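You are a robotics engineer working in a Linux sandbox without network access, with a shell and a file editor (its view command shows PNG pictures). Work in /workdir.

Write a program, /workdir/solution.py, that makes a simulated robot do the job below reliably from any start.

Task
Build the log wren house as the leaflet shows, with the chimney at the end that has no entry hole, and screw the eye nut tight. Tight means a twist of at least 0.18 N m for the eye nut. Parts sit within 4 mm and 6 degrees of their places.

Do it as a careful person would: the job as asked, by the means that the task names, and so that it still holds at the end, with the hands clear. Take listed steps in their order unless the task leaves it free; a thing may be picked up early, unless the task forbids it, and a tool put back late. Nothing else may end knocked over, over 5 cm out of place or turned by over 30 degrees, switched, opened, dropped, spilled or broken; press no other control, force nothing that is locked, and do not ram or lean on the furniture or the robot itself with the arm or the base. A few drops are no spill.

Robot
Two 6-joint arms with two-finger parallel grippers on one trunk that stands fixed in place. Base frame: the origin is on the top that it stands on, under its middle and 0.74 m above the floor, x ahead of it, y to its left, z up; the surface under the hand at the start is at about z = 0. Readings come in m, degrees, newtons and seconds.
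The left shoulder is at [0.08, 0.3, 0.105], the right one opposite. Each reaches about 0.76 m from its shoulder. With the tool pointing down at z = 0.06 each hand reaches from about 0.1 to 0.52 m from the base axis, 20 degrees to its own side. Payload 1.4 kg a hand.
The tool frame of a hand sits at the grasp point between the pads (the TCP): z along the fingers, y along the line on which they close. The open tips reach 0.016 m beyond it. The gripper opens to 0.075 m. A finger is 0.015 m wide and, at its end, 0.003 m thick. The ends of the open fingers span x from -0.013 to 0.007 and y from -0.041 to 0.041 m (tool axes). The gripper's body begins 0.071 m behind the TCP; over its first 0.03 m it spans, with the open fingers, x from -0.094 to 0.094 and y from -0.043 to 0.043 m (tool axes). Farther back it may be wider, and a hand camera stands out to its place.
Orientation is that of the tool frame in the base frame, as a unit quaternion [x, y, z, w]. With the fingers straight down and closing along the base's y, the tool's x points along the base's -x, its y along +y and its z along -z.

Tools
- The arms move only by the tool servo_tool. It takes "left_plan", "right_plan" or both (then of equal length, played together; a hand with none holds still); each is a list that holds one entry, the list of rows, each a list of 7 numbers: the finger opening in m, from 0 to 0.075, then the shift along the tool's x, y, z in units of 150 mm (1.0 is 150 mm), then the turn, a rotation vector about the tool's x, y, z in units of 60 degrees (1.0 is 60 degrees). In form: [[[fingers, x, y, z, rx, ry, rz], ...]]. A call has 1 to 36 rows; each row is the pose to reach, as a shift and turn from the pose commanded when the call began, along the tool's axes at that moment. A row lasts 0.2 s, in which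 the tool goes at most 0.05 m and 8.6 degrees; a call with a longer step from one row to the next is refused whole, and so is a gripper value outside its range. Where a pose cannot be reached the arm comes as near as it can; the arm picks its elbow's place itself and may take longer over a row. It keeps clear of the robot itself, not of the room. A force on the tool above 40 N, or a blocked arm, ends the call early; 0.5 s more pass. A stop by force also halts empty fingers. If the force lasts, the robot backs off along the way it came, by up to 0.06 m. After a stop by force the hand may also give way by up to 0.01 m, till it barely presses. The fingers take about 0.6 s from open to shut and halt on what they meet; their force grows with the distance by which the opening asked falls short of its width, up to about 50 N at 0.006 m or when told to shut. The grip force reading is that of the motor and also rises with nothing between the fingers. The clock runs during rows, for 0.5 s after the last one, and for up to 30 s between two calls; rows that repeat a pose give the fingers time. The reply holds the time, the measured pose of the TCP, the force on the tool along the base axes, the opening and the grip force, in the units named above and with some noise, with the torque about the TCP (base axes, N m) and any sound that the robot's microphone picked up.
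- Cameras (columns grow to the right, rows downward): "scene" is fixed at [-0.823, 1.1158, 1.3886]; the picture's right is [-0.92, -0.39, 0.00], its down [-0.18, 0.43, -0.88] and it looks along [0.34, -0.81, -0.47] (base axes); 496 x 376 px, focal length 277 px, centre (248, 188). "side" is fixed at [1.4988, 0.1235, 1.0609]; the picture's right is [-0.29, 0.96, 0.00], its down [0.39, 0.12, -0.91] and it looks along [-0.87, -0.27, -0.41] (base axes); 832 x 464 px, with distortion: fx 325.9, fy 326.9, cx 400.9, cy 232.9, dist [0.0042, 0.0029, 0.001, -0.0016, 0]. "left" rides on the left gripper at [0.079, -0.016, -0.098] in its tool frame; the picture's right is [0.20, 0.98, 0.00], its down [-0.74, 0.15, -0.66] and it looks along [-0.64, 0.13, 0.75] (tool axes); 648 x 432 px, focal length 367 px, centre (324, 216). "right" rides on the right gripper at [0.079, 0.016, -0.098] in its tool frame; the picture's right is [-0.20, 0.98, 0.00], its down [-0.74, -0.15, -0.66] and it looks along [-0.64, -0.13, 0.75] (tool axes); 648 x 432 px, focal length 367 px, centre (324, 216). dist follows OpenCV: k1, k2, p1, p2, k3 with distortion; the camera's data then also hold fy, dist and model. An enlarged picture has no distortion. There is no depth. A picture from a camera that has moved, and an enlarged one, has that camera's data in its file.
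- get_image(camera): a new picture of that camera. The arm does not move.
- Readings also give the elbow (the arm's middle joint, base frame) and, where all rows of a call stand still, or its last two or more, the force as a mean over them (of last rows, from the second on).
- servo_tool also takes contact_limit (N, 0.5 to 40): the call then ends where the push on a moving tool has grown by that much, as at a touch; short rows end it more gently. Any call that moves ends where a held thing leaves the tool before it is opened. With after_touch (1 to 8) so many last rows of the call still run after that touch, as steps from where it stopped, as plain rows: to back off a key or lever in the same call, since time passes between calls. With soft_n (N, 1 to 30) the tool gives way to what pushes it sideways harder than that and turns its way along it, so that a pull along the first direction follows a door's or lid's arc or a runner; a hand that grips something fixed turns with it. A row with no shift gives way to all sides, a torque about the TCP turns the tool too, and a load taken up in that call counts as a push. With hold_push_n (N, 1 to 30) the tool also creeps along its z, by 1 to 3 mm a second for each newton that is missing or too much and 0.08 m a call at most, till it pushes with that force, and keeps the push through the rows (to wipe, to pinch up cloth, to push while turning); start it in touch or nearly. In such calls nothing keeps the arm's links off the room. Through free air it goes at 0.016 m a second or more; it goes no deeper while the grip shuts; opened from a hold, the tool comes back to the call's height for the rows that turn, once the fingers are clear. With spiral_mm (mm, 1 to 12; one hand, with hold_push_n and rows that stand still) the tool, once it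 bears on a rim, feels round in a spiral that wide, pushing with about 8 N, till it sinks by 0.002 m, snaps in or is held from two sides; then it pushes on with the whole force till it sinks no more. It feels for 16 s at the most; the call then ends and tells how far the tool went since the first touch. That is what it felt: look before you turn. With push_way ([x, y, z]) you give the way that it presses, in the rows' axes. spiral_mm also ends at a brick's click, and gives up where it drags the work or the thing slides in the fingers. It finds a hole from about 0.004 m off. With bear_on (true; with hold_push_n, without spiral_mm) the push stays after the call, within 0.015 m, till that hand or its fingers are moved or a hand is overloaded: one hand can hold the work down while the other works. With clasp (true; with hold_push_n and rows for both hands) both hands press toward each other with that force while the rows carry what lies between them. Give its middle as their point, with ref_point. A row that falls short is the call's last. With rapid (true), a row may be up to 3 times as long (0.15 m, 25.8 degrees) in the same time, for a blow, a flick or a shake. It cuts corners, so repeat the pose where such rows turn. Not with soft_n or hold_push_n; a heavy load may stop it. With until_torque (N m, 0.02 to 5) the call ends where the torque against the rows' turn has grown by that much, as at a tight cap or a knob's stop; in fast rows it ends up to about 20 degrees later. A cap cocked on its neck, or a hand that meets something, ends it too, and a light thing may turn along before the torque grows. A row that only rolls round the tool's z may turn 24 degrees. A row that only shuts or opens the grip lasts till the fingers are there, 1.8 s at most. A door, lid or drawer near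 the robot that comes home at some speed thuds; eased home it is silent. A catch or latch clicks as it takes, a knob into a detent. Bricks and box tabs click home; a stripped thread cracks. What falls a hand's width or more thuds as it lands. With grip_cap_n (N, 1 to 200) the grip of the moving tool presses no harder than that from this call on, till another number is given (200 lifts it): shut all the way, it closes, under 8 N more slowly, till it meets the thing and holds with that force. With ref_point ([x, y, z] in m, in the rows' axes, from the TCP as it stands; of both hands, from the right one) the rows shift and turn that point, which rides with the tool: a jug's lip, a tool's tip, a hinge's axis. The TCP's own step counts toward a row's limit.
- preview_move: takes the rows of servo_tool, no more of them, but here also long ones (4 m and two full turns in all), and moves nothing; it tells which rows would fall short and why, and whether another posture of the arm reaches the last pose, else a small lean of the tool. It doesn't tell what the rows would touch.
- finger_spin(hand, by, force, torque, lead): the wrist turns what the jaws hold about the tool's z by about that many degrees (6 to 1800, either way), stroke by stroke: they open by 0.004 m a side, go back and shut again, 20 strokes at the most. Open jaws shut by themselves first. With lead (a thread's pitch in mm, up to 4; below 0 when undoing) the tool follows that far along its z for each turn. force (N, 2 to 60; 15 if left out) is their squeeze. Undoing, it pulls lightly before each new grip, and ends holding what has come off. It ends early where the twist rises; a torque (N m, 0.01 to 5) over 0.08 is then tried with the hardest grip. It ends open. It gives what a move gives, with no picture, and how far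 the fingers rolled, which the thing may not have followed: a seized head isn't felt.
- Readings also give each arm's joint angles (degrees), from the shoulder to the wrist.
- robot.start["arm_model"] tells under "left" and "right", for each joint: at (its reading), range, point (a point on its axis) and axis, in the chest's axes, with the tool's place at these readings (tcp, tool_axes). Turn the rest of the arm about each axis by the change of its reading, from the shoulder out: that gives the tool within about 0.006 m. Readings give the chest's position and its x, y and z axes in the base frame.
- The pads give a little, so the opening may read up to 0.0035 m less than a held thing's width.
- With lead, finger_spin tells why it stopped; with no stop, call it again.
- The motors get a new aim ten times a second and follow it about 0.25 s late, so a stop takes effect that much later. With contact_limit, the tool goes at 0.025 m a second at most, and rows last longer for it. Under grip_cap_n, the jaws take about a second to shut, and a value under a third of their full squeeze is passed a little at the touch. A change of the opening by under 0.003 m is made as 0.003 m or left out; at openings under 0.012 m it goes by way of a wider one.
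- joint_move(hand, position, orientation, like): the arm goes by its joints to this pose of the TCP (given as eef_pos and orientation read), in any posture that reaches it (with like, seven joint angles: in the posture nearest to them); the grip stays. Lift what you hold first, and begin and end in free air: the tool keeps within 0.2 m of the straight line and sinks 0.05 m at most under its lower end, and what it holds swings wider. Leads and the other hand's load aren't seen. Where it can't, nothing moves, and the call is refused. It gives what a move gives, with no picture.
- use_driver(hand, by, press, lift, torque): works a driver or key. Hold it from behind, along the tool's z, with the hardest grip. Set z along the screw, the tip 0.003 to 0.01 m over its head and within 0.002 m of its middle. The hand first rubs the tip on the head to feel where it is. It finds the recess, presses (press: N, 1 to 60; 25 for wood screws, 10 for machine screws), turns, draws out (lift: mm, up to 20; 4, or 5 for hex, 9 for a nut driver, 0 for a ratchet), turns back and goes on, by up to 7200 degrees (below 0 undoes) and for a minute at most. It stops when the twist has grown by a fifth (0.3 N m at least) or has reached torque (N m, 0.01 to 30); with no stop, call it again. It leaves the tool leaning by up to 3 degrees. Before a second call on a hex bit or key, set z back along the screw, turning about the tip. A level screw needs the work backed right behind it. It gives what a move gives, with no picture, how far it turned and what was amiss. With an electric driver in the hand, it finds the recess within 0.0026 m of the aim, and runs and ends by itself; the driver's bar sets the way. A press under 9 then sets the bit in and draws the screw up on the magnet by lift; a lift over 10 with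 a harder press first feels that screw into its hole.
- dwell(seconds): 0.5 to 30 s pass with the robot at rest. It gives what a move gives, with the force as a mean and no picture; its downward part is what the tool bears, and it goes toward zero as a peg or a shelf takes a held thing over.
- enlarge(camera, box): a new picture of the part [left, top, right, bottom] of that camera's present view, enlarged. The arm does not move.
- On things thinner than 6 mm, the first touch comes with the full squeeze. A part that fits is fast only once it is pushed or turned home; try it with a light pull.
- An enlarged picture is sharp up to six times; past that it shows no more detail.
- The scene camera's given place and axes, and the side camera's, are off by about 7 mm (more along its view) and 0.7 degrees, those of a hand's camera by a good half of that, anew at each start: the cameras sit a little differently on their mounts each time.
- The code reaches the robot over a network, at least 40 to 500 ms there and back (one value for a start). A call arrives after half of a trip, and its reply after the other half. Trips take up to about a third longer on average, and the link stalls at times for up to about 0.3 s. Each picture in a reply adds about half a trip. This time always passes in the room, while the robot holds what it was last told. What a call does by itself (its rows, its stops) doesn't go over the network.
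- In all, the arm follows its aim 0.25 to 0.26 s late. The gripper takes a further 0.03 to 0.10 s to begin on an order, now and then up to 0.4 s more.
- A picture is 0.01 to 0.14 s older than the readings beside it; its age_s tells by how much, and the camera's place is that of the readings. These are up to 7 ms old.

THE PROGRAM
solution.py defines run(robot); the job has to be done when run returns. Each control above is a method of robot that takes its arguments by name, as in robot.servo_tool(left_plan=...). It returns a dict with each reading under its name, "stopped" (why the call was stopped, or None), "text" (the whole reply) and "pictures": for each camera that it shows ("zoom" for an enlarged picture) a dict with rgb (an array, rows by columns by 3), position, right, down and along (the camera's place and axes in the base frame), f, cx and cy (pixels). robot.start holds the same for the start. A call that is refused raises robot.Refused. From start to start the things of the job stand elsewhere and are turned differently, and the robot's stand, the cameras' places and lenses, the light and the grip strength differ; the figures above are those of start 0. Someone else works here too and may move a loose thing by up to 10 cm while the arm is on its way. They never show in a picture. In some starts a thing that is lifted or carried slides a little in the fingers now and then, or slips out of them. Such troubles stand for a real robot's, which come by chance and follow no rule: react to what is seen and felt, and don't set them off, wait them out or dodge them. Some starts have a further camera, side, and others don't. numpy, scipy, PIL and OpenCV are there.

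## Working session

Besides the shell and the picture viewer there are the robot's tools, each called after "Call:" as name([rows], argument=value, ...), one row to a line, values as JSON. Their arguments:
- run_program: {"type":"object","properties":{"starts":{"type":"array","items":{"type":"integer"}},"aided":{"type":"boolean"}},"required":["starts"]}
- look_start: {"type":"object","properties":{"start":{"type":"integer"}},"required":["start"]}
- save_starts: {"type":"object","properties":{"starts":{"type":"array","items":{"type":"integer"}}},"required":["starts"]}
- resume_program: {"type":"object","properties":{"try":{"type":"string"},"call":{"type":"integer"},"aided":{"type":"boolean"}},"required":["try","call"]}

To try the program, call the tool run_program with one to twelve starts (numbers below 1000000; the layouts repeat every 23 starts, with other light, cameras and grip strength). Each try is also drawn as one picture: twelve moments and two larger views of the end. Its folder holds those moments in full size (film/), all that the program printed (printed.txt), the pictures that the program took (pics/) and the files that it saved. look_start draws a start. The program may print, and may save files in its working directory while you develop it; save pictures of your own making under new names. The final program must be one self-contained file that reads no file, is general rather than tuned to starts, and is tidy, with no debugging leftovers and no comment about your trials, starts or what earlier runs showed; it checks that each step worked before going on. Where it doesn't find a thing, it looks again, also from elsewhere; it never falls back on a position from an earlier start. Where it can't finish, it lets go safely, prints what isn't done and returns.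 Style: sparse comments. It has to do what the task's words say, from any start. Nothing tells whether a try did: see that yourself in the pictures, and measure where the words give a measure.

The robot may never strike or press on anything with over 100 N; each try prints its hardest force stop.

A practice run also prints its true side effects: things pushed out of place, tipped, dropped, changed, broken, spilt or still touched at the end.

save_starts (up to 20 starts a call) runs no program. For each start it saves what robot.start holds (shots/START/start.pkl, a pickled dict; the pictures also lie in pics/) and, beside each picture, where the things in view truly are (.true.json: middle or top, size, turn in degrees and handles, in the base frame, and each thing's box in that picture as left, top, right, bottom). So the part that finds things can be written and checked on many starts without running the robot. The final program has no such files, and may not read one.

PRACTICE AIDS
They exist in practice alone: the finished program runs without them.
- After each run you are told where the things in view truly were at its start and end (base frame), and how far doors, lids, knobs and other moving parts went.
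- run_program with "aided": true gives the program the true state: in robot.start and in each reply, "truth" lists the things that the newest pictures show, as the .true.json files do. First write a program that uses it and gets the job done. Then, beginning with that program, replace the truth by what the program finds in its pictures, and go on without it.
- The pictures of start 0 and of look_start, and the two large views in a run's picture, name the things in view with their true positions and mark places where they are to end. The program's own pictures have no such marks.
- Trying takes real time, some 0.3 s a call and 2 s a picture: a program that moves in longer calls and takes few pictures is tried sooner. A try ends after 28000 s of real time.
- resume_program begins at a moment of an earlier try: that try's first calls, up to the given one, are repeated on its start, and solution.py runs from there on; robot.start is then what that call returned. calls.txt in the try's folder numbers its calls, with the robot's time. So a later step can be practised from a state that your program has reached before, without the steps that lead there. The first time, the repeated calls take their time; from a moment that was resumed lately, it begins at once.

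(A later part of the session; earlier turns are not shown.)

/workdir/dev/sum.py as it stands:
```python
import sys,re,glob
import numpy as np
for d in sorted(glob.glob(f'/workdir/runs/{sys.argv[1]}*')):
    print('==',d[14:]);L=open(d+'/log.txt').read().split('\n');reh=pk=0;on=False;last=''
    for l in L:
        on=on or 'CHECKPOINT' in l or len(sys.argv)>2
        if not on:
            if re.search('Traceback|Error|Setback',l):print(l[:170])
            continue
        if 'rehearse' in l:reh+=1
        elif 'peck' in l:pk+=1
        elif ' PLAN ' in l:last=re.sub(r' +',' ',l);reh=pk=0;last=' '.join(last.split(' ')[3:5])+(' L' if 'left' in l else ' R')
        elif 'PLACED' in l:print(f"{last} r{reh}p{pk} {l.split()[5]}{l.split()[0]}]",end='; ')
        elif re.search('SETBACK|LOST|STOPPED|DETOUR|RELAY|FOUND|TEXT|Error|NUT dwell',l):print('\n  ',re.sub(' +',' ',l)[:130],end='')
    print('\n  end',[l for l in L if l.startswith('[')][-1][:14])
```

```bash
cd /workdir; python dev/sum.py 037 | cut -c1-420 | awk 'NR<=170'
```

```text
== 037_start48
0 log R r1p1 0.75[87]; 1 log R r1p1 0.72[111]; 2 log L r1p1 0.77[137]; 3 log R r1p1 0.71[163]; 4 log L r2p1 0.69[190]; 
   [203 386s] STOPPED servo_tool stopped in row 9 (right hand): the held thing left the tool; the commanded pose is now the measured 
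   [203 386s] SETBACK a part slipped out
   [203 386s] LOST log [215.5 153.17 182.24]
   [212 399s] FOUND log 0.75 [ 99.61 169.19 10.66] [-0.06 0.04 81.88]5 log L r1p1 0.75[238]; 6 log L r1p1 0.83[260]; 
   [263 489s] LOST log [ 309.57 -213.4 10.68]
   [263 489s] SETBACK a part is not where it was
   [271 503s] FOUND log 0.77 [ 374.8 -238.02 10.73] [-0.08 0.05 90.74]7 log R r2p1 0.76[298]; 8 log R r1p1 0.73[324]; 
   [324 595s] DETOUR 9 log [0.1 0.17 0.01] left [-31. 0. 9.] lean 0.00 roll 0.00 [370.61 149.05 10.55] [-26.86 33.27 85.13 58.82 0.12
   [355 668s] TEXT right hand out of reach, approached as far as the arm can: row 10 (row 10: the arm would meet the other arm; short
   [355 668s] SETBACK the arm fell short
   [356 669s] TEXT right hand out of reach, approached as far as the arm can: row 2 (row 2: the arm would meet the other arm; short b
   [357 670s] TEXT right hand out of reach, approached as far as the arm can: row 1 (row 1: the arm would meet the other arm; short b9 log R r1p1 0.79[393]; 10 log L r3p2 0.77[427]; 11 log L r1p1 0.73[454]; 12 plain L r1p1 0.82[476]; 13 entry L r3p1 0.80[502]; 14 roof L r1p1 0.73[527]; 15 roof R r2p1 0.74[553]; 
   [553 994s] DETOUR 16 ridge [ 0.64 -0.33 -0. ] right [58. 5.95 35.1 ] lean 42.00 roll 0.00 [ 333.62 -257.54 0. ] [ 28.38 -16.91 146
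   [580 1046s] STOPPED servo_tool stopped in row 6 (right hand): the held thing left the tool; the commanded pose is now the measured
   [580 1046s] SETBACK a part slipped out
   [580 1046s] LOST ridge [ 334.62 -251.65 44.44]
   [590 1062s] FOUND ridge 0.87 [ 345.94 -251.9 0.09] [-0.34 -0.11 83.31]16 ridge R r2p1 0.86[617]; 17 chimney R r2p1 0.76[643]; 
   [643 1160s] DETOUR 18 nut [ 0.19 -0.02 0.01] right [ 0. 7.62 -2.05] lean 125.00 roll 0.00 [ 228.62 -289.53 12.5 ] [ 40.73 -15.22 1
   [674 1224s] STOPPED servo_tool stopped in row 14 (right hand): the held thing left the tool; the commanded pose is now the measure
   [674 1224s] TEXT heard: thud
   [674 1224s] SETBACK a part slipped out
   [674 1224s] LOST nut [ 414.5 -190.14 246.35]
   [688 1256s] FOUND nut 0.64 [ 573.51 -224.62 12.18] [83.85 75.43 58.51]
   [694 1268s] DETOUR 18 nut [ 0.57 -0.22 0.01] right [ 0. 8.1 -1.45] lean 132.00 roll 0.00 [206.62 169.72 12.5 ] [ 76.71 41.03 72.33
   [723 1331s] STOPPED servo_tool stopped in row 6 (left hand): the held thing left the tool; the commanded pose is now the measured 
   [723 1331s] SETBACK a part slipped out
   [723 1331s] LOST nut [205.19 168.45 56.5 ]
   [733 1350s] FOUND nut 0.72 [206.87 168.21 12.43] [65.02 98.48 76.94]
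   [822 1513s] SETBACK the nut would not go in
   [923 1695s] SETBACK the nut would not go in
   [1025 1870s] SETBACK the nut would not go in
   [1042 1899s] DETOUR 15 chimney [ 0.4 -0.03 0.17] right [ 3.2 -0. 28.31] lean 35.00 roll 0.00 [196.52 186.77 0. ] [ 77.56 33.76 85.
   [1061 1952s] DETOUR 15 ridge [ 0.34 -0.03 0.15] right [-3.94 0. 17.87] lean 42.00 roll 0.00 [163.99 4.21 0. ] [ 66.14 -7.36 144.3315 roof R r3p1 0.73[1106]; 16 ridge R r2p1 0.85[1134]; 17 chimney R r1p1 0.71[1161]; 18 nut L r2p1 0.76[1190]; 
   [1319 2515s] NUT dwell [-0.27 -0.06 0.39]
   [1321 2518s] NUT dwell [-0.21 -0.1 0.47]
  end [1324 2521s] C
== 037_start49
0 log R r2p1 0.77[84]; 1 log L r4p2 0.72[119]; 2 log R r1p1 0.70[145]; 3 log L r3p1 0.70[173]; 4 log L r1p1 0.69[199]; 5 log L r1p1 0.73[220]; 6 log L r1p1 0.66[242]; 7 log L r2p1 0.72[265]; 8 log R r1p1 0.69[291]; 9 log R r2p1 0.73[314]; 10 log R r2p1 0.75[339]; 11 log L r1p1 0.70[366]; 12 plain R r2p1 0.82[393]; 13 entry L r1p1 0.79[419]; 14 roof L r3p1 0.77[446]; 15 roof R r2p1 0.76[472]; 16 ridge R r2p1 0.79[500]
   [513 1017s] STOPPED servo_tool stopped in row 5 (left hand): the held thing left the tool; the commanded pose is now the measured 
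   [513 1017s] SETBACK a part slipped out
   [513 1017s] LOST chimney [187.36 232.42 81.49]
   [519 1030s] FOUND chimney 0.73 [194.03 198.46 12.16] [73.11 62.92 62.94]
   [519 1030s] RELAY chimney left [242.01 102.66 254.03] [56.37 1.92 23.55] 0 [-3.94 0. 27.87]
   [528 1056s] TEXT left hand out of reach, approached as far as the arm can: row 2 (row 2: the arm would meet the robot's body; shor
   [528 1056s] SETBACK the arm fell short
   [529 1058s] RELAY chimney left [322.97 -9.93 290.42] [56.31 -6. 6.03] 0 [-3.94 0. 27.87]17 chimney L r2p1 0.61[571]; 
   [577 1153s] TEXT right hand out of reach, approached as far as the arm can: row 5 (row 5: the arm would meet the robot's body; sho
   [578 1155s] TEXT right hand out of reach, approached as far as the arm can: row 2 (row 2: the arm would meet the robot's body; sho
   [578 1155s] SETBACK the arm fell short18 nut R r2p2 0.58[609]; 
   [736 1555s] NUT dwell [-0.14 0.13 0.31]
   [738 1558s] NUT dwell [-0.12 0.11 0.34]
   [740 1562s] NUT dwell [-0.17 0.17 0.47]
  end [743 1565s] CH
== 037_start51
0 log R r2p2 0.69[82]; 1 log R r1p1 0.77[106]; 2 log R r10p6 0.79[173]; 3 log R r2p2 0.70[206]; 4 log R r1p1 0.73[228]; 5 log R r1p1 0.73[252]; 6 log R r1p1 0.77[276]; 7 log L r5p2 0.75[312]; 8 log R r1p1 0.69[338]; 8 log R r1p1 0.71[342]; 8 log R r1p1 0.69[346]; 
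   [348 661s] SETBACK the log does not sit9 log L r1p1 0.76[375]; 10 log L r2p1 0.75[400]; 
   [400 756s] DETOUR 11 log [0.47 0.11 0.01] left [1. 0. 9.] lean 0.00 roll 0.00 [146.61 90.64 10.55] [-70.77 4.01 125.22 53.85 -1.9 11 log R r1p1 0.73[445]; 12 plain R r1p1 0.90[467]; 13 entry L r3p1 0.83[495]; 
   [507 974s] STOPPED joint_move stopped (right hand): the held thing left the tool; the commanded pose is now the measured one
   [507 974s] TEXT stopped (right hand): the held thing left the tool; the commanded pose is now the measured one
   [508 978s] SETBACK a part slipped out
   [508 978s] LOST roof [ 336.36 -139.82 140.02]
   [530 1031s] FOUND roof 0.74 [ 321.23 -448.45 -0.09] [ -0.07 0.21 -178.63]14 roof R r2p1 0.66[562]; 15 roof L r2p1 0.75[588]; 
   [683 1319s] SETBACK the ridge would not go in16 ridge R r2p1 0.84[723]; 17 chimney R r2p1 0.67[747]; 
   [747 1430s] DETOUR 18 nut [ 0.21 -0.06 0.01] right [-2.7 10.08 0.87] lean 104.00 roll 0.00 [ 271.65 -312.31 12.5 ] [ 12.8 -12.63 1
   [758 1462s] STOPPED servo_tool stopped in row 33 (right hand): the held thing left the tool; the commanded pose is now the measure
   [758 1462s] SETBACK a part slipped out
   [758 1462s] LOST nut [ 270.99 -310.6 58. ]
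   [767 1478s] FOUND nut 0.71 [ 220.56 -332.93 12.47] [79.67 77.53 61.05]18 nut R r3p1 0.77[793]; 
   [921 1873s] NUT dwell [-0.29 0.06 0.33]
   [923 1876s] NUT dwell [-0.15 0.27 0.35]
   [925 1879s] NUT dwell [-0.23 0.26 0.41]
  end [928 1882s] CH
== 037_start54
0 log L r1p1 0.72[76]; 1 log L r1p1 0.77[98]; 2 log L r1p1 0.76[120]; 3 log R r3p2 0.75[154]; 4 log L r1p1 0.67[180]; 5 log L r1p1 0.66[204]; 6 log R r1p1 0.70[230]; 7 log L r1p1 0.81[256]; 8 log R r1p1 0.74[282]; 9 log R r3p1 0.74[308]; 10 log R r1p1 0.69[330]; 11 log L r1p1 0.75[356]; 12 plain L r1p1 0.81[382]; 13 entry L r2p1 0.79[407]; 
   [478 795s] TEXT left hand out of reach, approached as far as the arm can: row 2 (row 2: joint 4 at its end (1 is at the shoulder);
   [479 796s] TEXT left hand out of reach, approached as far as the arm can: row 2 (row 2: joint 4 at its end (1 is at the shoulder);
   [480 797s] TEXT left hand out of reach, approached as far as the arm can: row 2 (row 2: joint 4 at its end (1 is at the shoulder);
   [480 797s] SETBACK the arm fell short
   [598 964s] SETBACK the roof would not go in
   [616 992s] DETOUR 10 plain [0.39 0.03 0.09] left [-2.4 0. 56.65] lean 28.00 roll 0.00 [172.31 182.32 0. ] [-33.43 -24.88 139.07 65
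   [633 1039s] DETOUR 10 entry [0.28 0.03 0.08] right [ 2.4 -0. 56.65] lean 28.00 roll 0.00 [ 276.44 -195.43 0. ] [ 25.7 -23.77 140.4
   [650 1083s] DETOUR 10 log [ 0.33 -0.03 0.09] right [-11. 0. 7.] lean 0.00 roll 0.00 [ 156.54 -140.39 10.55] [ 53.08 -11.52 139.67 
   [653 1092s] LOST log [333.17 -32.15 84.26]
   [653 1092s] SETBACK a part is not where it was
   [785 1408s] LOST roof [350.03 264.7 -0.09]
   [785 1408s] FOUND roof 0.75 [380.34 220.13 0.18] [ 0.06 -0.08 123.56]
   [802 1452s] DETOUR 6 log [0.33 0.08 0.08] left [-14.63 0. 6.56] lean 30.00 roll 0.00 [197.66 -87.9 10.55] [-69.47 15.13 114.32 19.
   [805 1462s] LOST log [331.03 82.9 75.57]
   [805 1462s] SETBACK a part is not where it was
   [956 1852s] DETOUR 6 log [0.28 0.03 0.07] left [11. 0. 7.] lean 0.00 roll 0.00 [ 194.79 -114.61 10.55] [-69.68 44.64 66.26 67.81 0
   [975 1896s] TEXT left hand out of reach, approached as far as the arm can: row 5 (row 5: joint 4 at its end (1 is at the shoulder)
   [975 1896s] SETBACK the arm fell short
   [1045 2084s] DETOUR 6 log [0.39 0.03 0.07] left [12.23 -0. 7.07] lean 10.00 roll 0.00 [500.52 270.37 10.55] [ -4.3 40.45 72.94 69.
   [1135 2313s] LOST log [331.78 -38.51 66.2 ]
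   [1135 2313s] SETBACK a part is not where it was
   [1281 2733s] DETOUR 4 log [0.33 0.09 0.06] left [-11. 0. 7.] lean 0.00 roll 0.00 [219.85 154.11 10.55] [-52.49 -5.94 135.17 49.78 
   [1366 2948s] DETOUR 4 log [0.28 0.03 0.05] left [-1. 0. 7.] lean 0.00 roll 0.00 [214.84 333.45 10.55] [ -2.61 -17.25 144.05 52.48 
   [1372 2967s] STOPPED servo_tool stopped in row 6 (left hand): the force on the tool passed its limit at 49 N (the readings are fro
   [1372 2967s] SETBACK stopped in row 6 (left hand): the force on the tool passed its limit at 49 N (the readings are from after the
   [1447 3168s] DETOUR 4 log [0.39 0.03 0.05] left [11. 0. 7.] lean 0.00 roll 0.00 [276.86 338.92 10.55] [ 14.96 -1.75 131.47 49.52 1
   [1457 3192s] LOST log [387.94 28.38 55.12]
   [1457 3192s] SETBACK the grip missed
   [1600 3621s] DETOUR 3 log [0.28 0.03 0.05] right [-11. 0. 7.] lean 0.00 roll 0.00 [ 262.91 -313.11 10.55] [ -3.69 -4.15 133.92 48.
   [1618 3662s] LOST entry [ 284.79 -189.9 -0.07]
   [1626 3678s] FOUND entry 0.79 [ 286.69 -200.34 0.08] [-0.31 -0.09 31.04]
   [1632 3696s] FOUND log 0.59 [ 247.37 -180.45 10.81] [ 0.22 0.02 -138.94]
   [1701 3914s] LOST log [335.27 82.06 40.1 ]
   [1701 3914s] SETBACK a part is not where it was
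   [1849 4357s] FOUND log 0.58 [360.74 -88.52 10.48] [61.61 80.14 80.09]
   [1877 4419s] STOPPED servo_tool stopped in row 6 (left hand): the force on the tool passed its limit at 42 N (the readings are fro
   [1877 4419s] SETBACK stopped in row 6 (left hand): the force on the tool passed its limit at 42 N (the readings are from after the
   [1884 4437s] LOST log [360.67 -84.37 10.48]
   [1985 4730s] STOPPED servo_tool stopped in row 5 (left hand): the force on the tool passed its limit at 44 N (the readings are fro
   [1985 4730s] SETBACK stopped in row 5 (left hand): the force on the tool passed its limit at 44 N (the readings are from after the
   [2086 5048s] STOPPED servo_tool stopped in row 5 (left hand): the force on the tool passed its limit at 45 N (the readings are fro
   [2086 5048s] SETBACK stopped in row 5 (left hand): the force on the tool passed its limit at 45 N (the readings are from after the
   [2187 5339s] STOPPED servo_tool stopped in row 6 (left hand): the force on the tool passed its limit at 44 N (the readings are fro
   [2187 5339s] SETBACK stopped in row 6 (left hand): the force on the tool passed its limit at 44 N (the readings are from after the
   [2388 5786s] SETBACK the log would not go in
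   [2405 5817s] FOUND log 0.67 [ 319.14 -120.33 10.4 ] [ -0.05 -0.14 -33.25]
   [2539 6214s] DETOUR 0 log [ 0.33 -0.03 0.04] right [11. 0. 7.] lean 0.00 roll 0.00 [ 476.4 -274.98 10.55] [ 8. 38.97 76.74 62.77 -
   [2542 6226s] LOST roof [379.29 218.78 -0.43]
   [2542 6226s] SETBACK a part is not where it was
   [2549 6238s] FOUND roof 0.85 [380.88 219.37 0.52] [ -0.25 0.37 123.49]
   [2614 6432s] DETOUR 0 log [ 0.33 -0.03 0.04] right [-1. 0. 9.] lean 0.00 roll 0.00 [174.41 -11.34 10.55] [ 75.03 19.71 104.59 53.4
   [2619 6451s] LOST log [329.29 -32.59 42.54]
   [2619 6451s] SETBACK a part is not where it was
   [2694 6682s] DETOUR 0 log [0.28 0.02 0.03] left [-11. 0. 7.] lean 0.00 roll 0.00 [171.81 20.24 10.55] [-68.6 17.56 108.66 52.59 0.
   [2699 6708s] STOPPED servo_tool stopped in row 8 (left hand): the force on the tool passed its limit at 53 N (the readings are fro
   [2699 6708s] SETBACK stopped in row 8 (left hand): the force on the tool passed its limit at 53 N (the readings are from after the
   [2741 6849s] TEXT left hand out of reach, approached as far as the arm can: row 18 (row 18: the arm would meet the other arm; shor
   [2741 6849s] SETBACK the arm fell short
   [2742 6850s] TEXT left hand out of reach, approached as far as the arm can: row 2 (row 2: the arm would meet the other arm; short 
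   [2785 7018s] TEXT left hand out of reach, approached as far as the arm can: row 23 (row 23: the arm would meet the other arm; shor
   [2785 7018s] SETBACK the arm fell short
  end [2785 7018s] S
== 037_start63
0 log R r3p1 0.78[77]; 1 log R r1p1 0.74[101]; 2 log L r1p1 0.79[127]; 3 log R r1p1 0.70[153]; 4 log L r1p1 0.76[179]; 5 log R r2p1 0.69[208]; 6 log L r2p1 0.73[235]; 7 log R r1p1 0.70[261]; 8 log R r2p2 0.67[294]; 
   [294 508s] DETOUR 9 log [0.33 0.16 0.01] left [11. 0. 7.] lean 0.00 roll 0.00 [ 131.47 -145.36 10.55] [-77.58 48.32 58.98 72.09 -19 log R r1p1 0.76[342]; 10 log L r2p1 0.76[369]; 11 log L r12p6 0.67[434]; 12 plain R r1p1 0.86[461]; 13 entry L r2p1 0.78[488]; 14 roof L r2p1 0.70[514]; 15 roof R r3p1 0.79[541]; 
   [541 955s] DETOUR 16 ridge [ 0.56 -0.36 -0. ] right [ 0.72 -0. 19.03] lean 14.00 roll 0.00 [448.9 -5. 0. ] [ 38.32 46.51 61.13 60.16 ridge L r1p1 0.87[586]; 17 chimney L r2p1 0.71[610]; 
   [610 1073s] DETOUR 18 nut [0.13 0.02 0.01] left [0. 9.69 1.85] lean 111.00 roll -16.77 [261.7 310.46 12.5 ] [ 7.87 -8.22 135.34 4718 nut L r3p1 0.75[652]; 
   [780 1456s] NUT dwell [-0.31 -0.04 0.37]
   [782 1459s] NUT dwell [-0.07 -0.18 0.41]
  end [785 1462s] CH
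== 037_start65
0 log L r1p1 0.68[76]; 1 log R r1p1 0.69[103]; 2 log L r1p1 0.79[129]; 3 log R r1p1 0.73[155]; 4 log L r1p1 0.69[181]; 5 log R r1p1 0.68[208]; 6 log R r1p1 0.72[232]; 7 log L r1p1 0.76[258]; 8 log R r1p1 0.70[284]; 9 log R r1p1 0.73[307]; 10 log R r1p1 0.73[333]; 11 log L r1p1 0.69[359]; 12 plain R r3p2 0.87[393]; 13 entry L r1p1 0.76[419]; 14 roof L r2p1 0.72[445]; 15 roof R r3p1 0.71[472]; 16 ridge R r1p1 0.82[502]
   [531 1065s] DETOUR 18 nut [ 0.09 -0.02 0.01] left [ 4. 10. 5.5] lean 90.00 roll -18.00 [222.16 321.44 12.5 ] [ 11.39 5.73 127.31 6
   [539 1085s] STOPPED servo_tool stopped in row 6 (left hand): the held thing left the tool; the commanded pose is now the measured 
   [539 1085s] SETBACK a part slipped out
   [539 1085s] LOST nut [ 94.41 -24.93 55.26]
   [548 1110s] FOUND nut 0.77 [ 91.42 -22.21 12.49] [103.36 7.66 5.04]
   [548 1110s] DETOUR 18 nut [ 0.09 -0.02 0.01] left [0. 9.94 3.05] lean 104.00 roll -17.45 [324.47 305.8 12.5 ] [ -7.27 7.8 120.45 518 nut L r8p6 0.75[622]; 
   [755 1614s] NUT dwell [-0.12 -0.02 0.33]
   [757 1618s] NUT dwell [-0.15 0.12 0.4 ]
  end [760 1621s] CH
```

```bash
cd /workdir; awk '/^\[(38[2-9]|39[0-9]|4[0-9][0-9]) /' runs/037_start54/log.txt | sed 's/  */ /g' | cut -c1-215 | head -75
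```

```text
[382 658s] fit plain 0.81 d=[-0.34 -1.15 0.35] [ 0.33 -0.06 -0.09] | marks 0.50 [-0.02 -0.12 -0.06 0.04 -0.07 0.01] [-0.07 -0.04 -0.03 0.02 0.09 0.06]
[382 658s] PLACED plain 0 0.81 [388.71 25.35 85.83]
[382 658s] misfit [-0.23 -1.38 0.41 -0.23 -1.15 0.29] [ 0.33 -0.06 -0.12]
[382 658s] CHECKPOINT cpu 80.93
[382 658s] cost 4.51
[382 658s] PLAN 13 entry [ 0.59 0.37 -0. ] left [-1.57 -1.9 56.63] lean 26.18 roll 16.00 [279.97 25.18 85.47] [-50.2 9.33 89.77 63.22 -12.73 39.75]
[386 667s] fit entry 0.85 d=[-0.82 -0.27 0.01] [ 0.02 -0.05 0.25] ridge 0.46 d=[-0.34 0.63 -0.01] [-0. -0.02 -0.29] |
[390 673s] grip entry 20.30 [ 0.34 -0.41 0.85]
[392 675s] fit entry 0.85 d=[0. 0. 0.] [0. 0. 0.] |
[398 688s] fit entry 0.76 d=[-0.37 -0.06 0.17] [-0.18 0.2 0.01] | marks 0.61 [ 0.1 -0.08 -0.06 0.02 0.04 -0.01] [ 0.22 -0.01 -0.03 -0.02 0.12 0.01]
[399 692s] rehearse [-1.21 -0.33 7.4 ] [-0.32 0.37 0.12] [ 0.09 0.31 -0.41 0.59 -0. -0.03] [0. 0.]
[400 694s] rehearse [ 0.8 -0.04 7.88] [-0.25 0.24 0.11] [-0.01 0.37 -0.56 0.52 -0. -0.13] [-0.81 -0.22]
[401 696s] peck [-0.36 -1.19 -0.36] [-0.17 0.16 0.15] [-0.04 -0.09 -0.87 1.14 0.02 -0.19]
[403 696s] fit entry 0.80 d=[0.21 0.16 0.12] [ 0.06 -0.19 0.19] | marks 0.69 [ 0. -0.14 -0.08 0.02 0.12 0.05] [ 0.22 0.12 -0. -0.19 0.2 0.02]
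[403 696s] misfit [-0.19 -1.06 0.28 -0.19 -1.38 0.19] [ 0.02 -0.04 0.16]
[407 701s] fit entry 0.79 d=[-0.21 -1.04 0.45] [0.09 0.03 0.17] | marks 0.65 [-0. -0.06 -0.05 -0.04 0.06 0.04] [ 0.13 0. 0.01 -0.02 0.16 -0.03]
[407 701s] PLACED entry 0 0.79 [279.02 24.77 85.93]
[407 701s] misfit [-0.37 -1.02 0.43 -0.37 -1.28 0.48] [0.09 0.03 0.14]
[407 701s] CHECKPOINT cpu 86.17
[407 701s] cost 0.37
[407 701s] PLAN 14 roof [ 0.28 0.39 -0. ] left [ 1. 0. 23.] lean 0.00 roll 0.00 [333.65 73.44 120.11] [-21.26 9.97 97.79 56.89 -31.62 -23.85]
[411 709s] fit roof 0.88 d=[-0.15 0.87 -0.01] [-0.07 -0.04 0.39] |
[415 716s] grip roof 12.50 [-3.65 -0.69 1.6 ]
[417 717s] fit roof 0.63 d=[0. 0. 0.] [0. 0. 0.] |
[423 727s] fit roof 0.55 d=[0.15 0.32 0.04] [-1.35 -0.08 -0.06] | marks 0.58 [ 0.06 0.04 -0.01 -0.11 0.01 -0.01] [-0.07 -0. 0. -0.02 -0.03 -0.03]
[424 730s] rehearse [-0.35 0.72 13.37] [ 0.15 0.13 -0.1 ] [ 0.04 0.06 -0.11 0.29 0.08 0.26] [0. 0.]
[425 732s] peck [ 1.01 -3.1 5.35] [-0.7 -0.26 -0.38] [ 0.28 -0.27 -0.64 0.45 -0.58 0.37]
[426 733s] down [ 0.33 -3.14 1.08]
[428 733s] fit roof 0.43 d=[ 1.33 -0.24 -0.88] [ 0.33 -1.88 -0.97] | marks 0.50 [ 0.37 -0.07 -0.03 0.02 -0.11 0.35] [ 0.46 0.31 -0.47 0.24 -0.49 -0.17]
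[428 733s] misfit [ 0.87 -3.54 3.93 0.98 -0.35 0.14] [-0.55 -1.96 -1.67]
[431 737s] fit roof 0.42 d=[0.47 0.32 0.7 ] [-0.18 -1.26 -0.11] | marks 0.50 [-0.06 0.03 0.04 0.02 -0. 0. ] [ 0.1 0.02 -0. -0.09 0.01 -0.12]
[432 737s] fit roof 0.60 d=[0. 0. 0.] [0. 0. 0.] |
[434 737s] fit roof 0.52 d=[-0.02 0.11 -0.21] [-0.31 -0.61 -0. ] | marks 0.52 [-0.07 0.1 0.06 -0.03 0.02 -0.02] [ 0.09 0.01 -0. -0.08 0.01 -0.12]
[435 742s] rehearse [ 0.22 0.48 13.51] [ 0.06 -0.09 -0.19] [ 0.05 -0.06 -0.03 0.04 0.11 0.2 ] [0. 0.]
[436 744s] peck [-1.04 0.29 5.13] [-0.15 0.03 0.15] [ 0.41 -0.39 -0.13 0.74 -0.2 0.33]
[437 745s] down [-1.76 -0.63 2.41]
[439 745s] fit roof 0.43 d=[-0.43 -0.13 -0.03] [-0.63 -1.02 0.11] | marks 0.51 [-0.01 -0.09 -0.03 0.08 0.36 0.48] [ 0.32 0. -0.1 0. -0.17 -0.4 ]
[439 745s] misfit [-1.81 0.59 5.01 -1.79 0.64 2.81] [-0.79 -1.15 -0.03]
[442 749s] fit roof 0.53 d=[-0.12 0.02 -0.9 ] [ 0.24 -1.08 -0.23] | marks 0.51 [ 0.1 0.06 0.02 -0.05 0.05 -0. ] [ 0.1 0.02 -0.01 -0.09 0. -0.11]
[443 752s] rehearse [ 0.52 0.86 13.01] [ 0.16 0.05 -0.06] [ 0.06 0.18 -0.2 0.17 0.15 0.17] [0. 0.]
[444 755s] rehearse [ 0.47 -0.82 13.39] [ 0.03 -0.13 -0.06] [ 0.02 0.06 -0.24 0.05 0.07 -0. ] [0.35 0.58]
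[445 757s] rehearse [-0.95 -0.3 12.77] [0.11 0.16 0.09] [-0.07 0.12 -0.12 0.17 0.04 -0.05] [0.53 0.25]
[446 759s] peck [-1.68 -1.18 5.27] [-0.05 0.24 0.47] [ 0.27 -0.17 -0.53 1.12 -0.22 0.01]
[447 761s] down [-2.84 -1.27 2.61]
[449 761s] fit roof 0.42 d=[ 0.16 -0.26 -1. ] [ 1.28 -0.67 -0.55] | marks 0.53 [ 0.43 -0.02 -0.12 0.27 -0.19 0.32] [ 0.3 -0.03 -0.18 0.13 -0.25 -0.28]
[449 761s] misfit [-2.23 -0.49 4.29 -2.23 -1.29 3.54] [ 0.76 -0.38 0.42]
[452 764s] fit roof 0.44 d=[ 0.3 -0.02 -0.36] [-0.6 -1.74 0.31] | marks 0.52 [-0.07 -0.06 0. 0.12 -0.07 -0.02] [ 0.06 0.04 0.01 -0.09 0.04 -0.08]
[453 764s] fit roof 0.63 d=[0. 0. 0.] [0. 0. 0.] |
[455 764s] fit roof 0.51 d=[ 0.59 -0.06 -0.19] [ 0.32 -0.48 0.05] | marks 0.53 [-0.09 0.01 0.03 0.05 -0.02 0. ] [ 0.05 0.04 -0.01 -0.08 0.03 -0.03]
[456 769s] rehearse [ 0.64 0.09 13.55] [ 0.19 -0.21 -0.24] [-0. 0.02 -0.28 0.08 0.29 0.08] [0.26 0.16]
[457 771s] peck [-1.19 -0.53 5.21] [0.02 0.15 0.28] [ 0.3 -0.16 -0.5 1.05 -0.08 0.19]
[458 772s] down [-2.98 -1.14 2.54]
[460 772s] fit roof 0.45 d=[ 1.07 0. -0.57] [ 0.13 -1. -0.54] | marks 0.53 [ 0.06 -0.33 -0.03 0.42 0.38 0.14] [ 0.23 -0.01 -0.14 0.08 -0.19 -0.19]
[460 772s] misfit [-1.6 0.18 5.46 -1.59 -0.29 3.82] [ 0.18 -0.85 0.25]
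[465 779s] fit roof 0.49 d=[-1.27 -0.19 -1.03] [ 0.52 -1.99 0.23] | marks 0.53 [ 0.09 -0.09 -0.07 0.01 -0.1 -0.04] [ 0.21 -0.01 -0.02 -0.03 0.04 -0.04]
[466 779s] fit roof 0.62 d=[0. 0. 0.] [0. 0. 0.] |
[468 779s] fit roof 0.54 d=[-0.19 0.04 0.14] [-0.04 0.51 -0.07] | marks 0.53 [ 0.05 -0.01 -0.04 -0.06 -0.07 -0.02] [ 0.17 -0.02 -0.01 -0.01 0.05 -0.03]
[469 783s] rehearse [ 0.56 1.12 12.85] [ 0.28 -0.16 0.04] [ 0.08 0.02 0.02 -0.1 0.29 -0.09] [0.26 0.16]
[470 786s] rehearse [-0.03 -0.53 12.76] [ 0.11 -0.28 -0.21] [-0.09 -0.18 0.12 -0.3 0.21 -0.13] [0.42 0.48]
[471 788s] peck [-1.44 -1.19 5.45] [-0.08 0.04 0.55] [ 0.36 -0.35 -0.2 0.82 -0.21 -0.06]
[472 789s] down [-2.76 -2.18 3.99]
[474 789s] fit roof 0.51 d=[1.29 0.2 0.22] [-0.4 -0.47 -0.2 ] | marks 0.53 [ 0.18 -0.44 0. 0.33 0.4 0.03] [ 0.21 -0.01 -0.17 0.08 -0.06 0.09]
[474 789s] misfit [-2.67 0.15 7.44 -2.65 -1.33 6.68] [-0.12 -0.39 0.77]
[477 793s] fit roof 0.54 d=[-0.32 -0.29 -0.62] [ 0.43 -0.82 0.24] | marks 0.55 [ 0.21 -0.01 -0.04 -0.05 -0.01 -0.04] [ 0.09 0.01 -0.03 -0.01 0.04 0.06]
[478 795s] TEXT left hand out of reach, approached as far as the arm can: row 2 (row 2: joint 4 at its end (1 is at the shoulder); short by 0.004 m and 1.0 degrees)
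[478 795s] rehearse [-1.16 3.49 19.32] [ 0.8 -0.84 0.6 ] [ 0.76 -1.37 0.99 0.08 0.83 -0.42] [0.42 0.48]
[479 796s] TEXT left hand out of reach, approached as far as the arm can: row 2 (row 2: joint 4 at its end (1 is at the shoulder); short by 0.005 m and 0.0 degrees)
[479 796s] rehearse [-2.75 4.25 19.86] [ 0.62 -0.7 -0.09] [ 0.82 -1.79 1.71 -0.02 0.86 0.47] [0.09 1.48]
[480 797s] TEXT left hand out of reach, approached as far as the arm can: row 2 (row 2: joint 4 at its end (1 is at the shoulder); short by 0.005 m and 0.0 degrees)
[480 797s] SETBACK the arm fell short
[481 797s] fit roof 0.64 d=[0. 0. 0.] [0. 0. 0.] |
[484 804s] fit |
[485 804s] fit roof 0.61 d=[0. 0. 0.] [0. 0. 0.] |
[489 812s] fit roof 0.36 d=[1.77 0.13 0.02] [-0. -0.02 -0.2 ] |
[489 812s] cost 0.84
```

View /workdir/runs/037_start54/film.png

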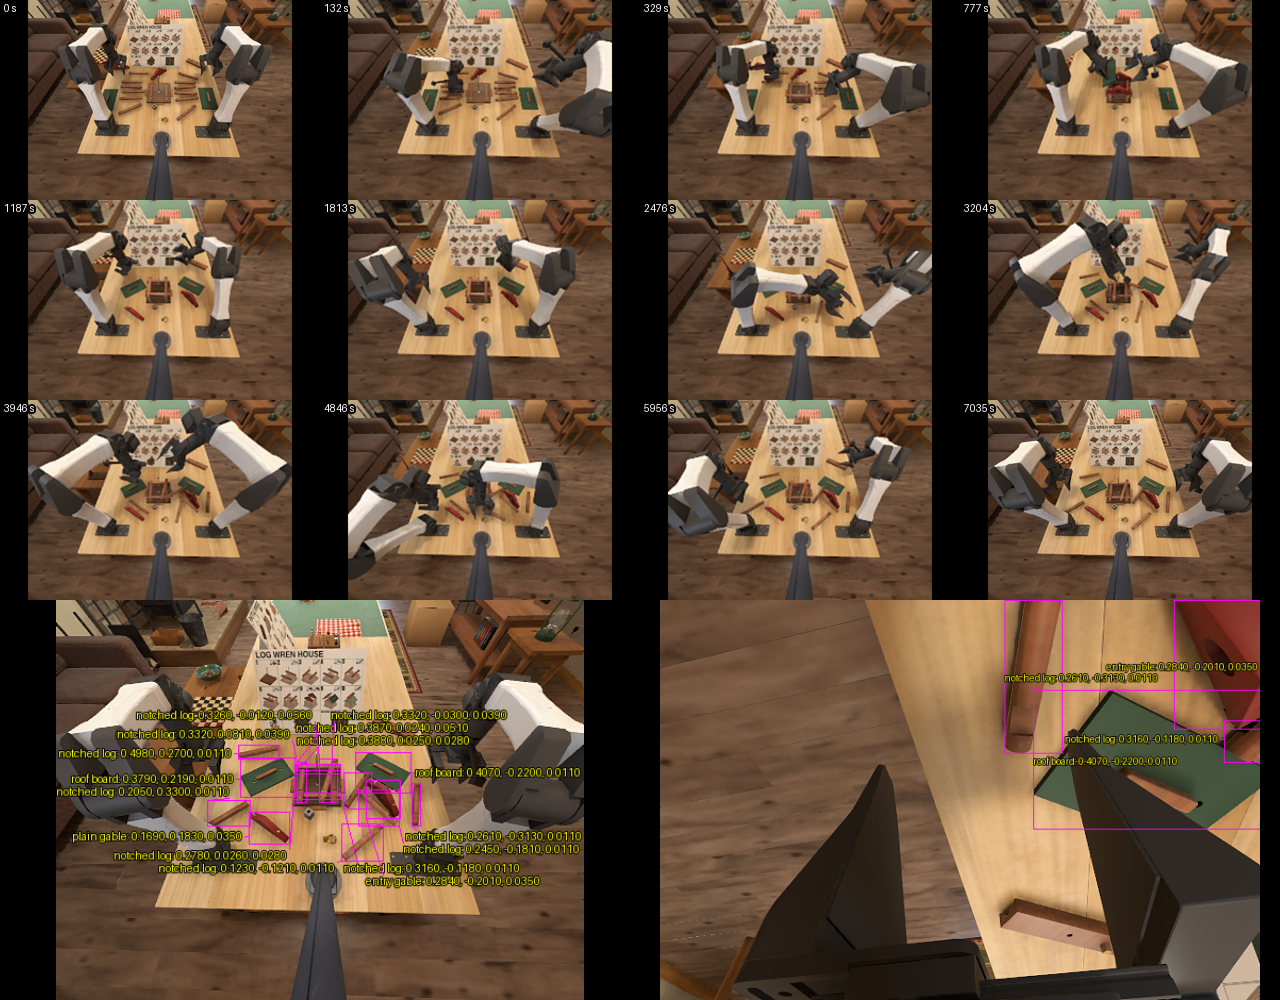

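```bash
cd /workdir; cat dev/show.py; python dev/show.py 037_start54 423 428 439
```

```text
from lib import *
run=sys.argv[1];ims=[];lab=[];raw='raw' in sys.argv
for k in sys.argv[2:]:
    if not k.isdigit():continue
    W,loose,marks,bodies=loadfit(run,k)
    for w in W[:4]:
        ims.append(w.rgb if raw else draw(w,[*loose,*marks],[b for b in bodies if b not in loose and b not in marks]));lab.append(k)
sheet(ims,'/workdir/v/a.png',3 if len(ims)>4 else 2,1 if len(ims)>4 else 1.3,lab)
```

View /workdir/v/a.png

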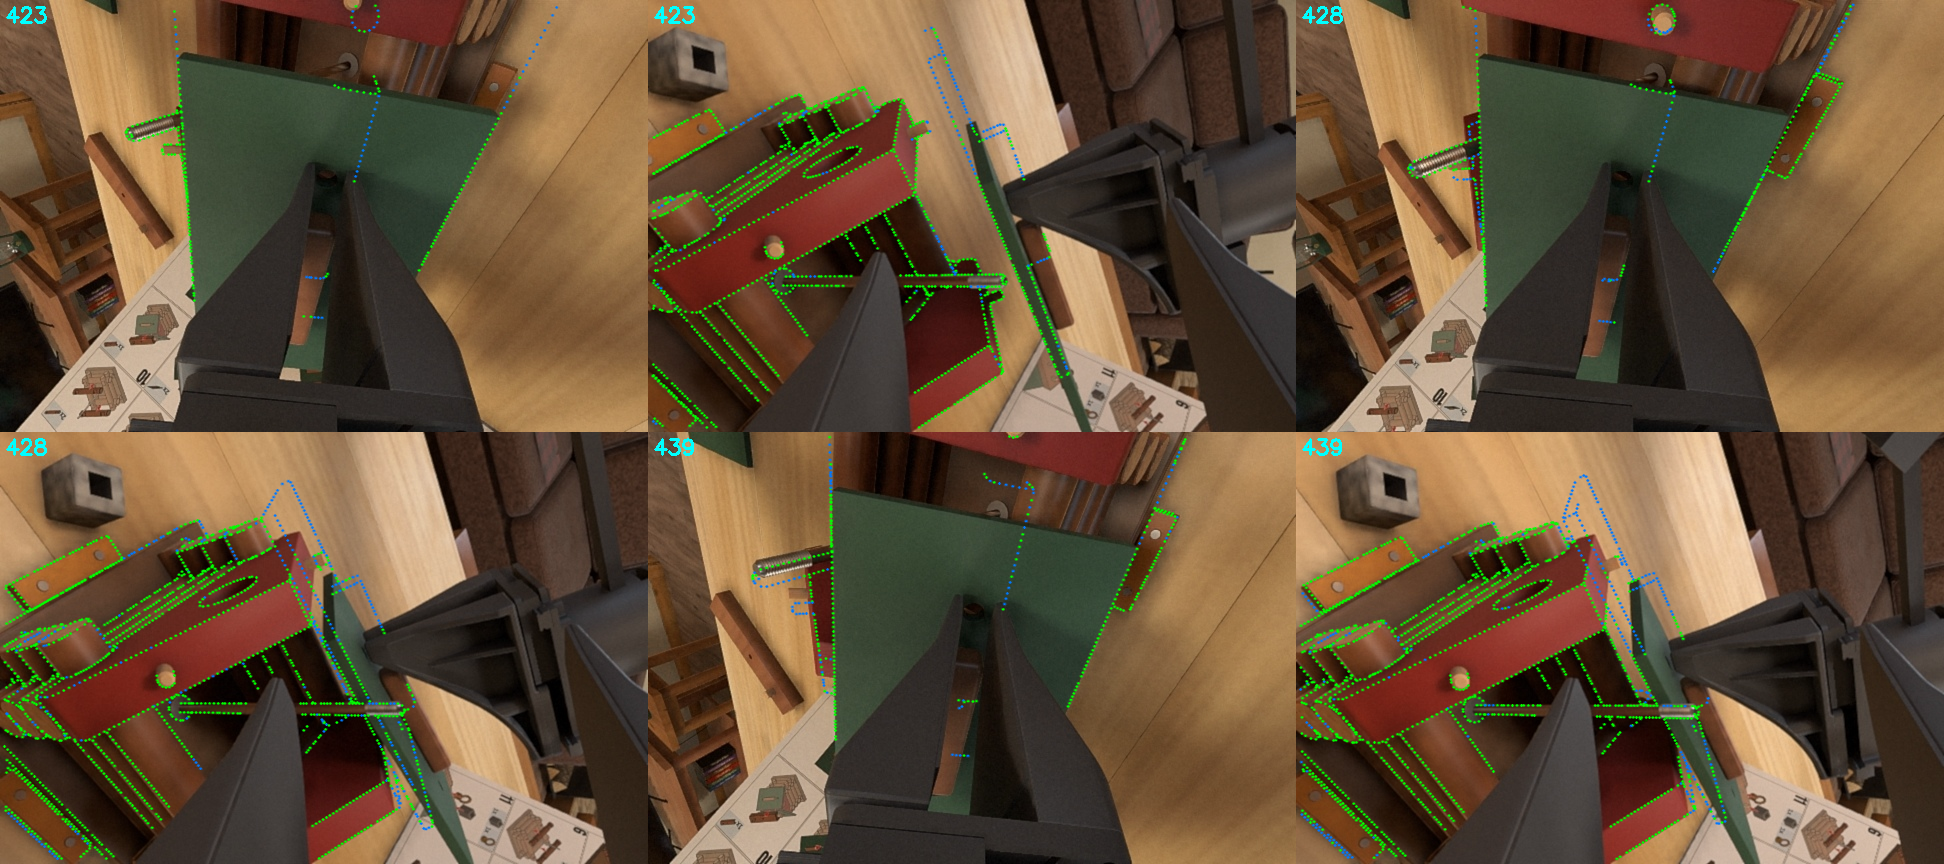

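```bash
cd /workdir; python dev/show.py 037_start54 411 417 489 485; sed -n '412,417p' runs/037_start54/calls.txt | cut -c1-200
```

```text
412 710.7 s servo_tool
413 712.6 s servo_tool
414 714.3 s servo_tool
415 715.6 s servo_tool
416 717.4 s servo_tool
417 717.6 s get_image
```

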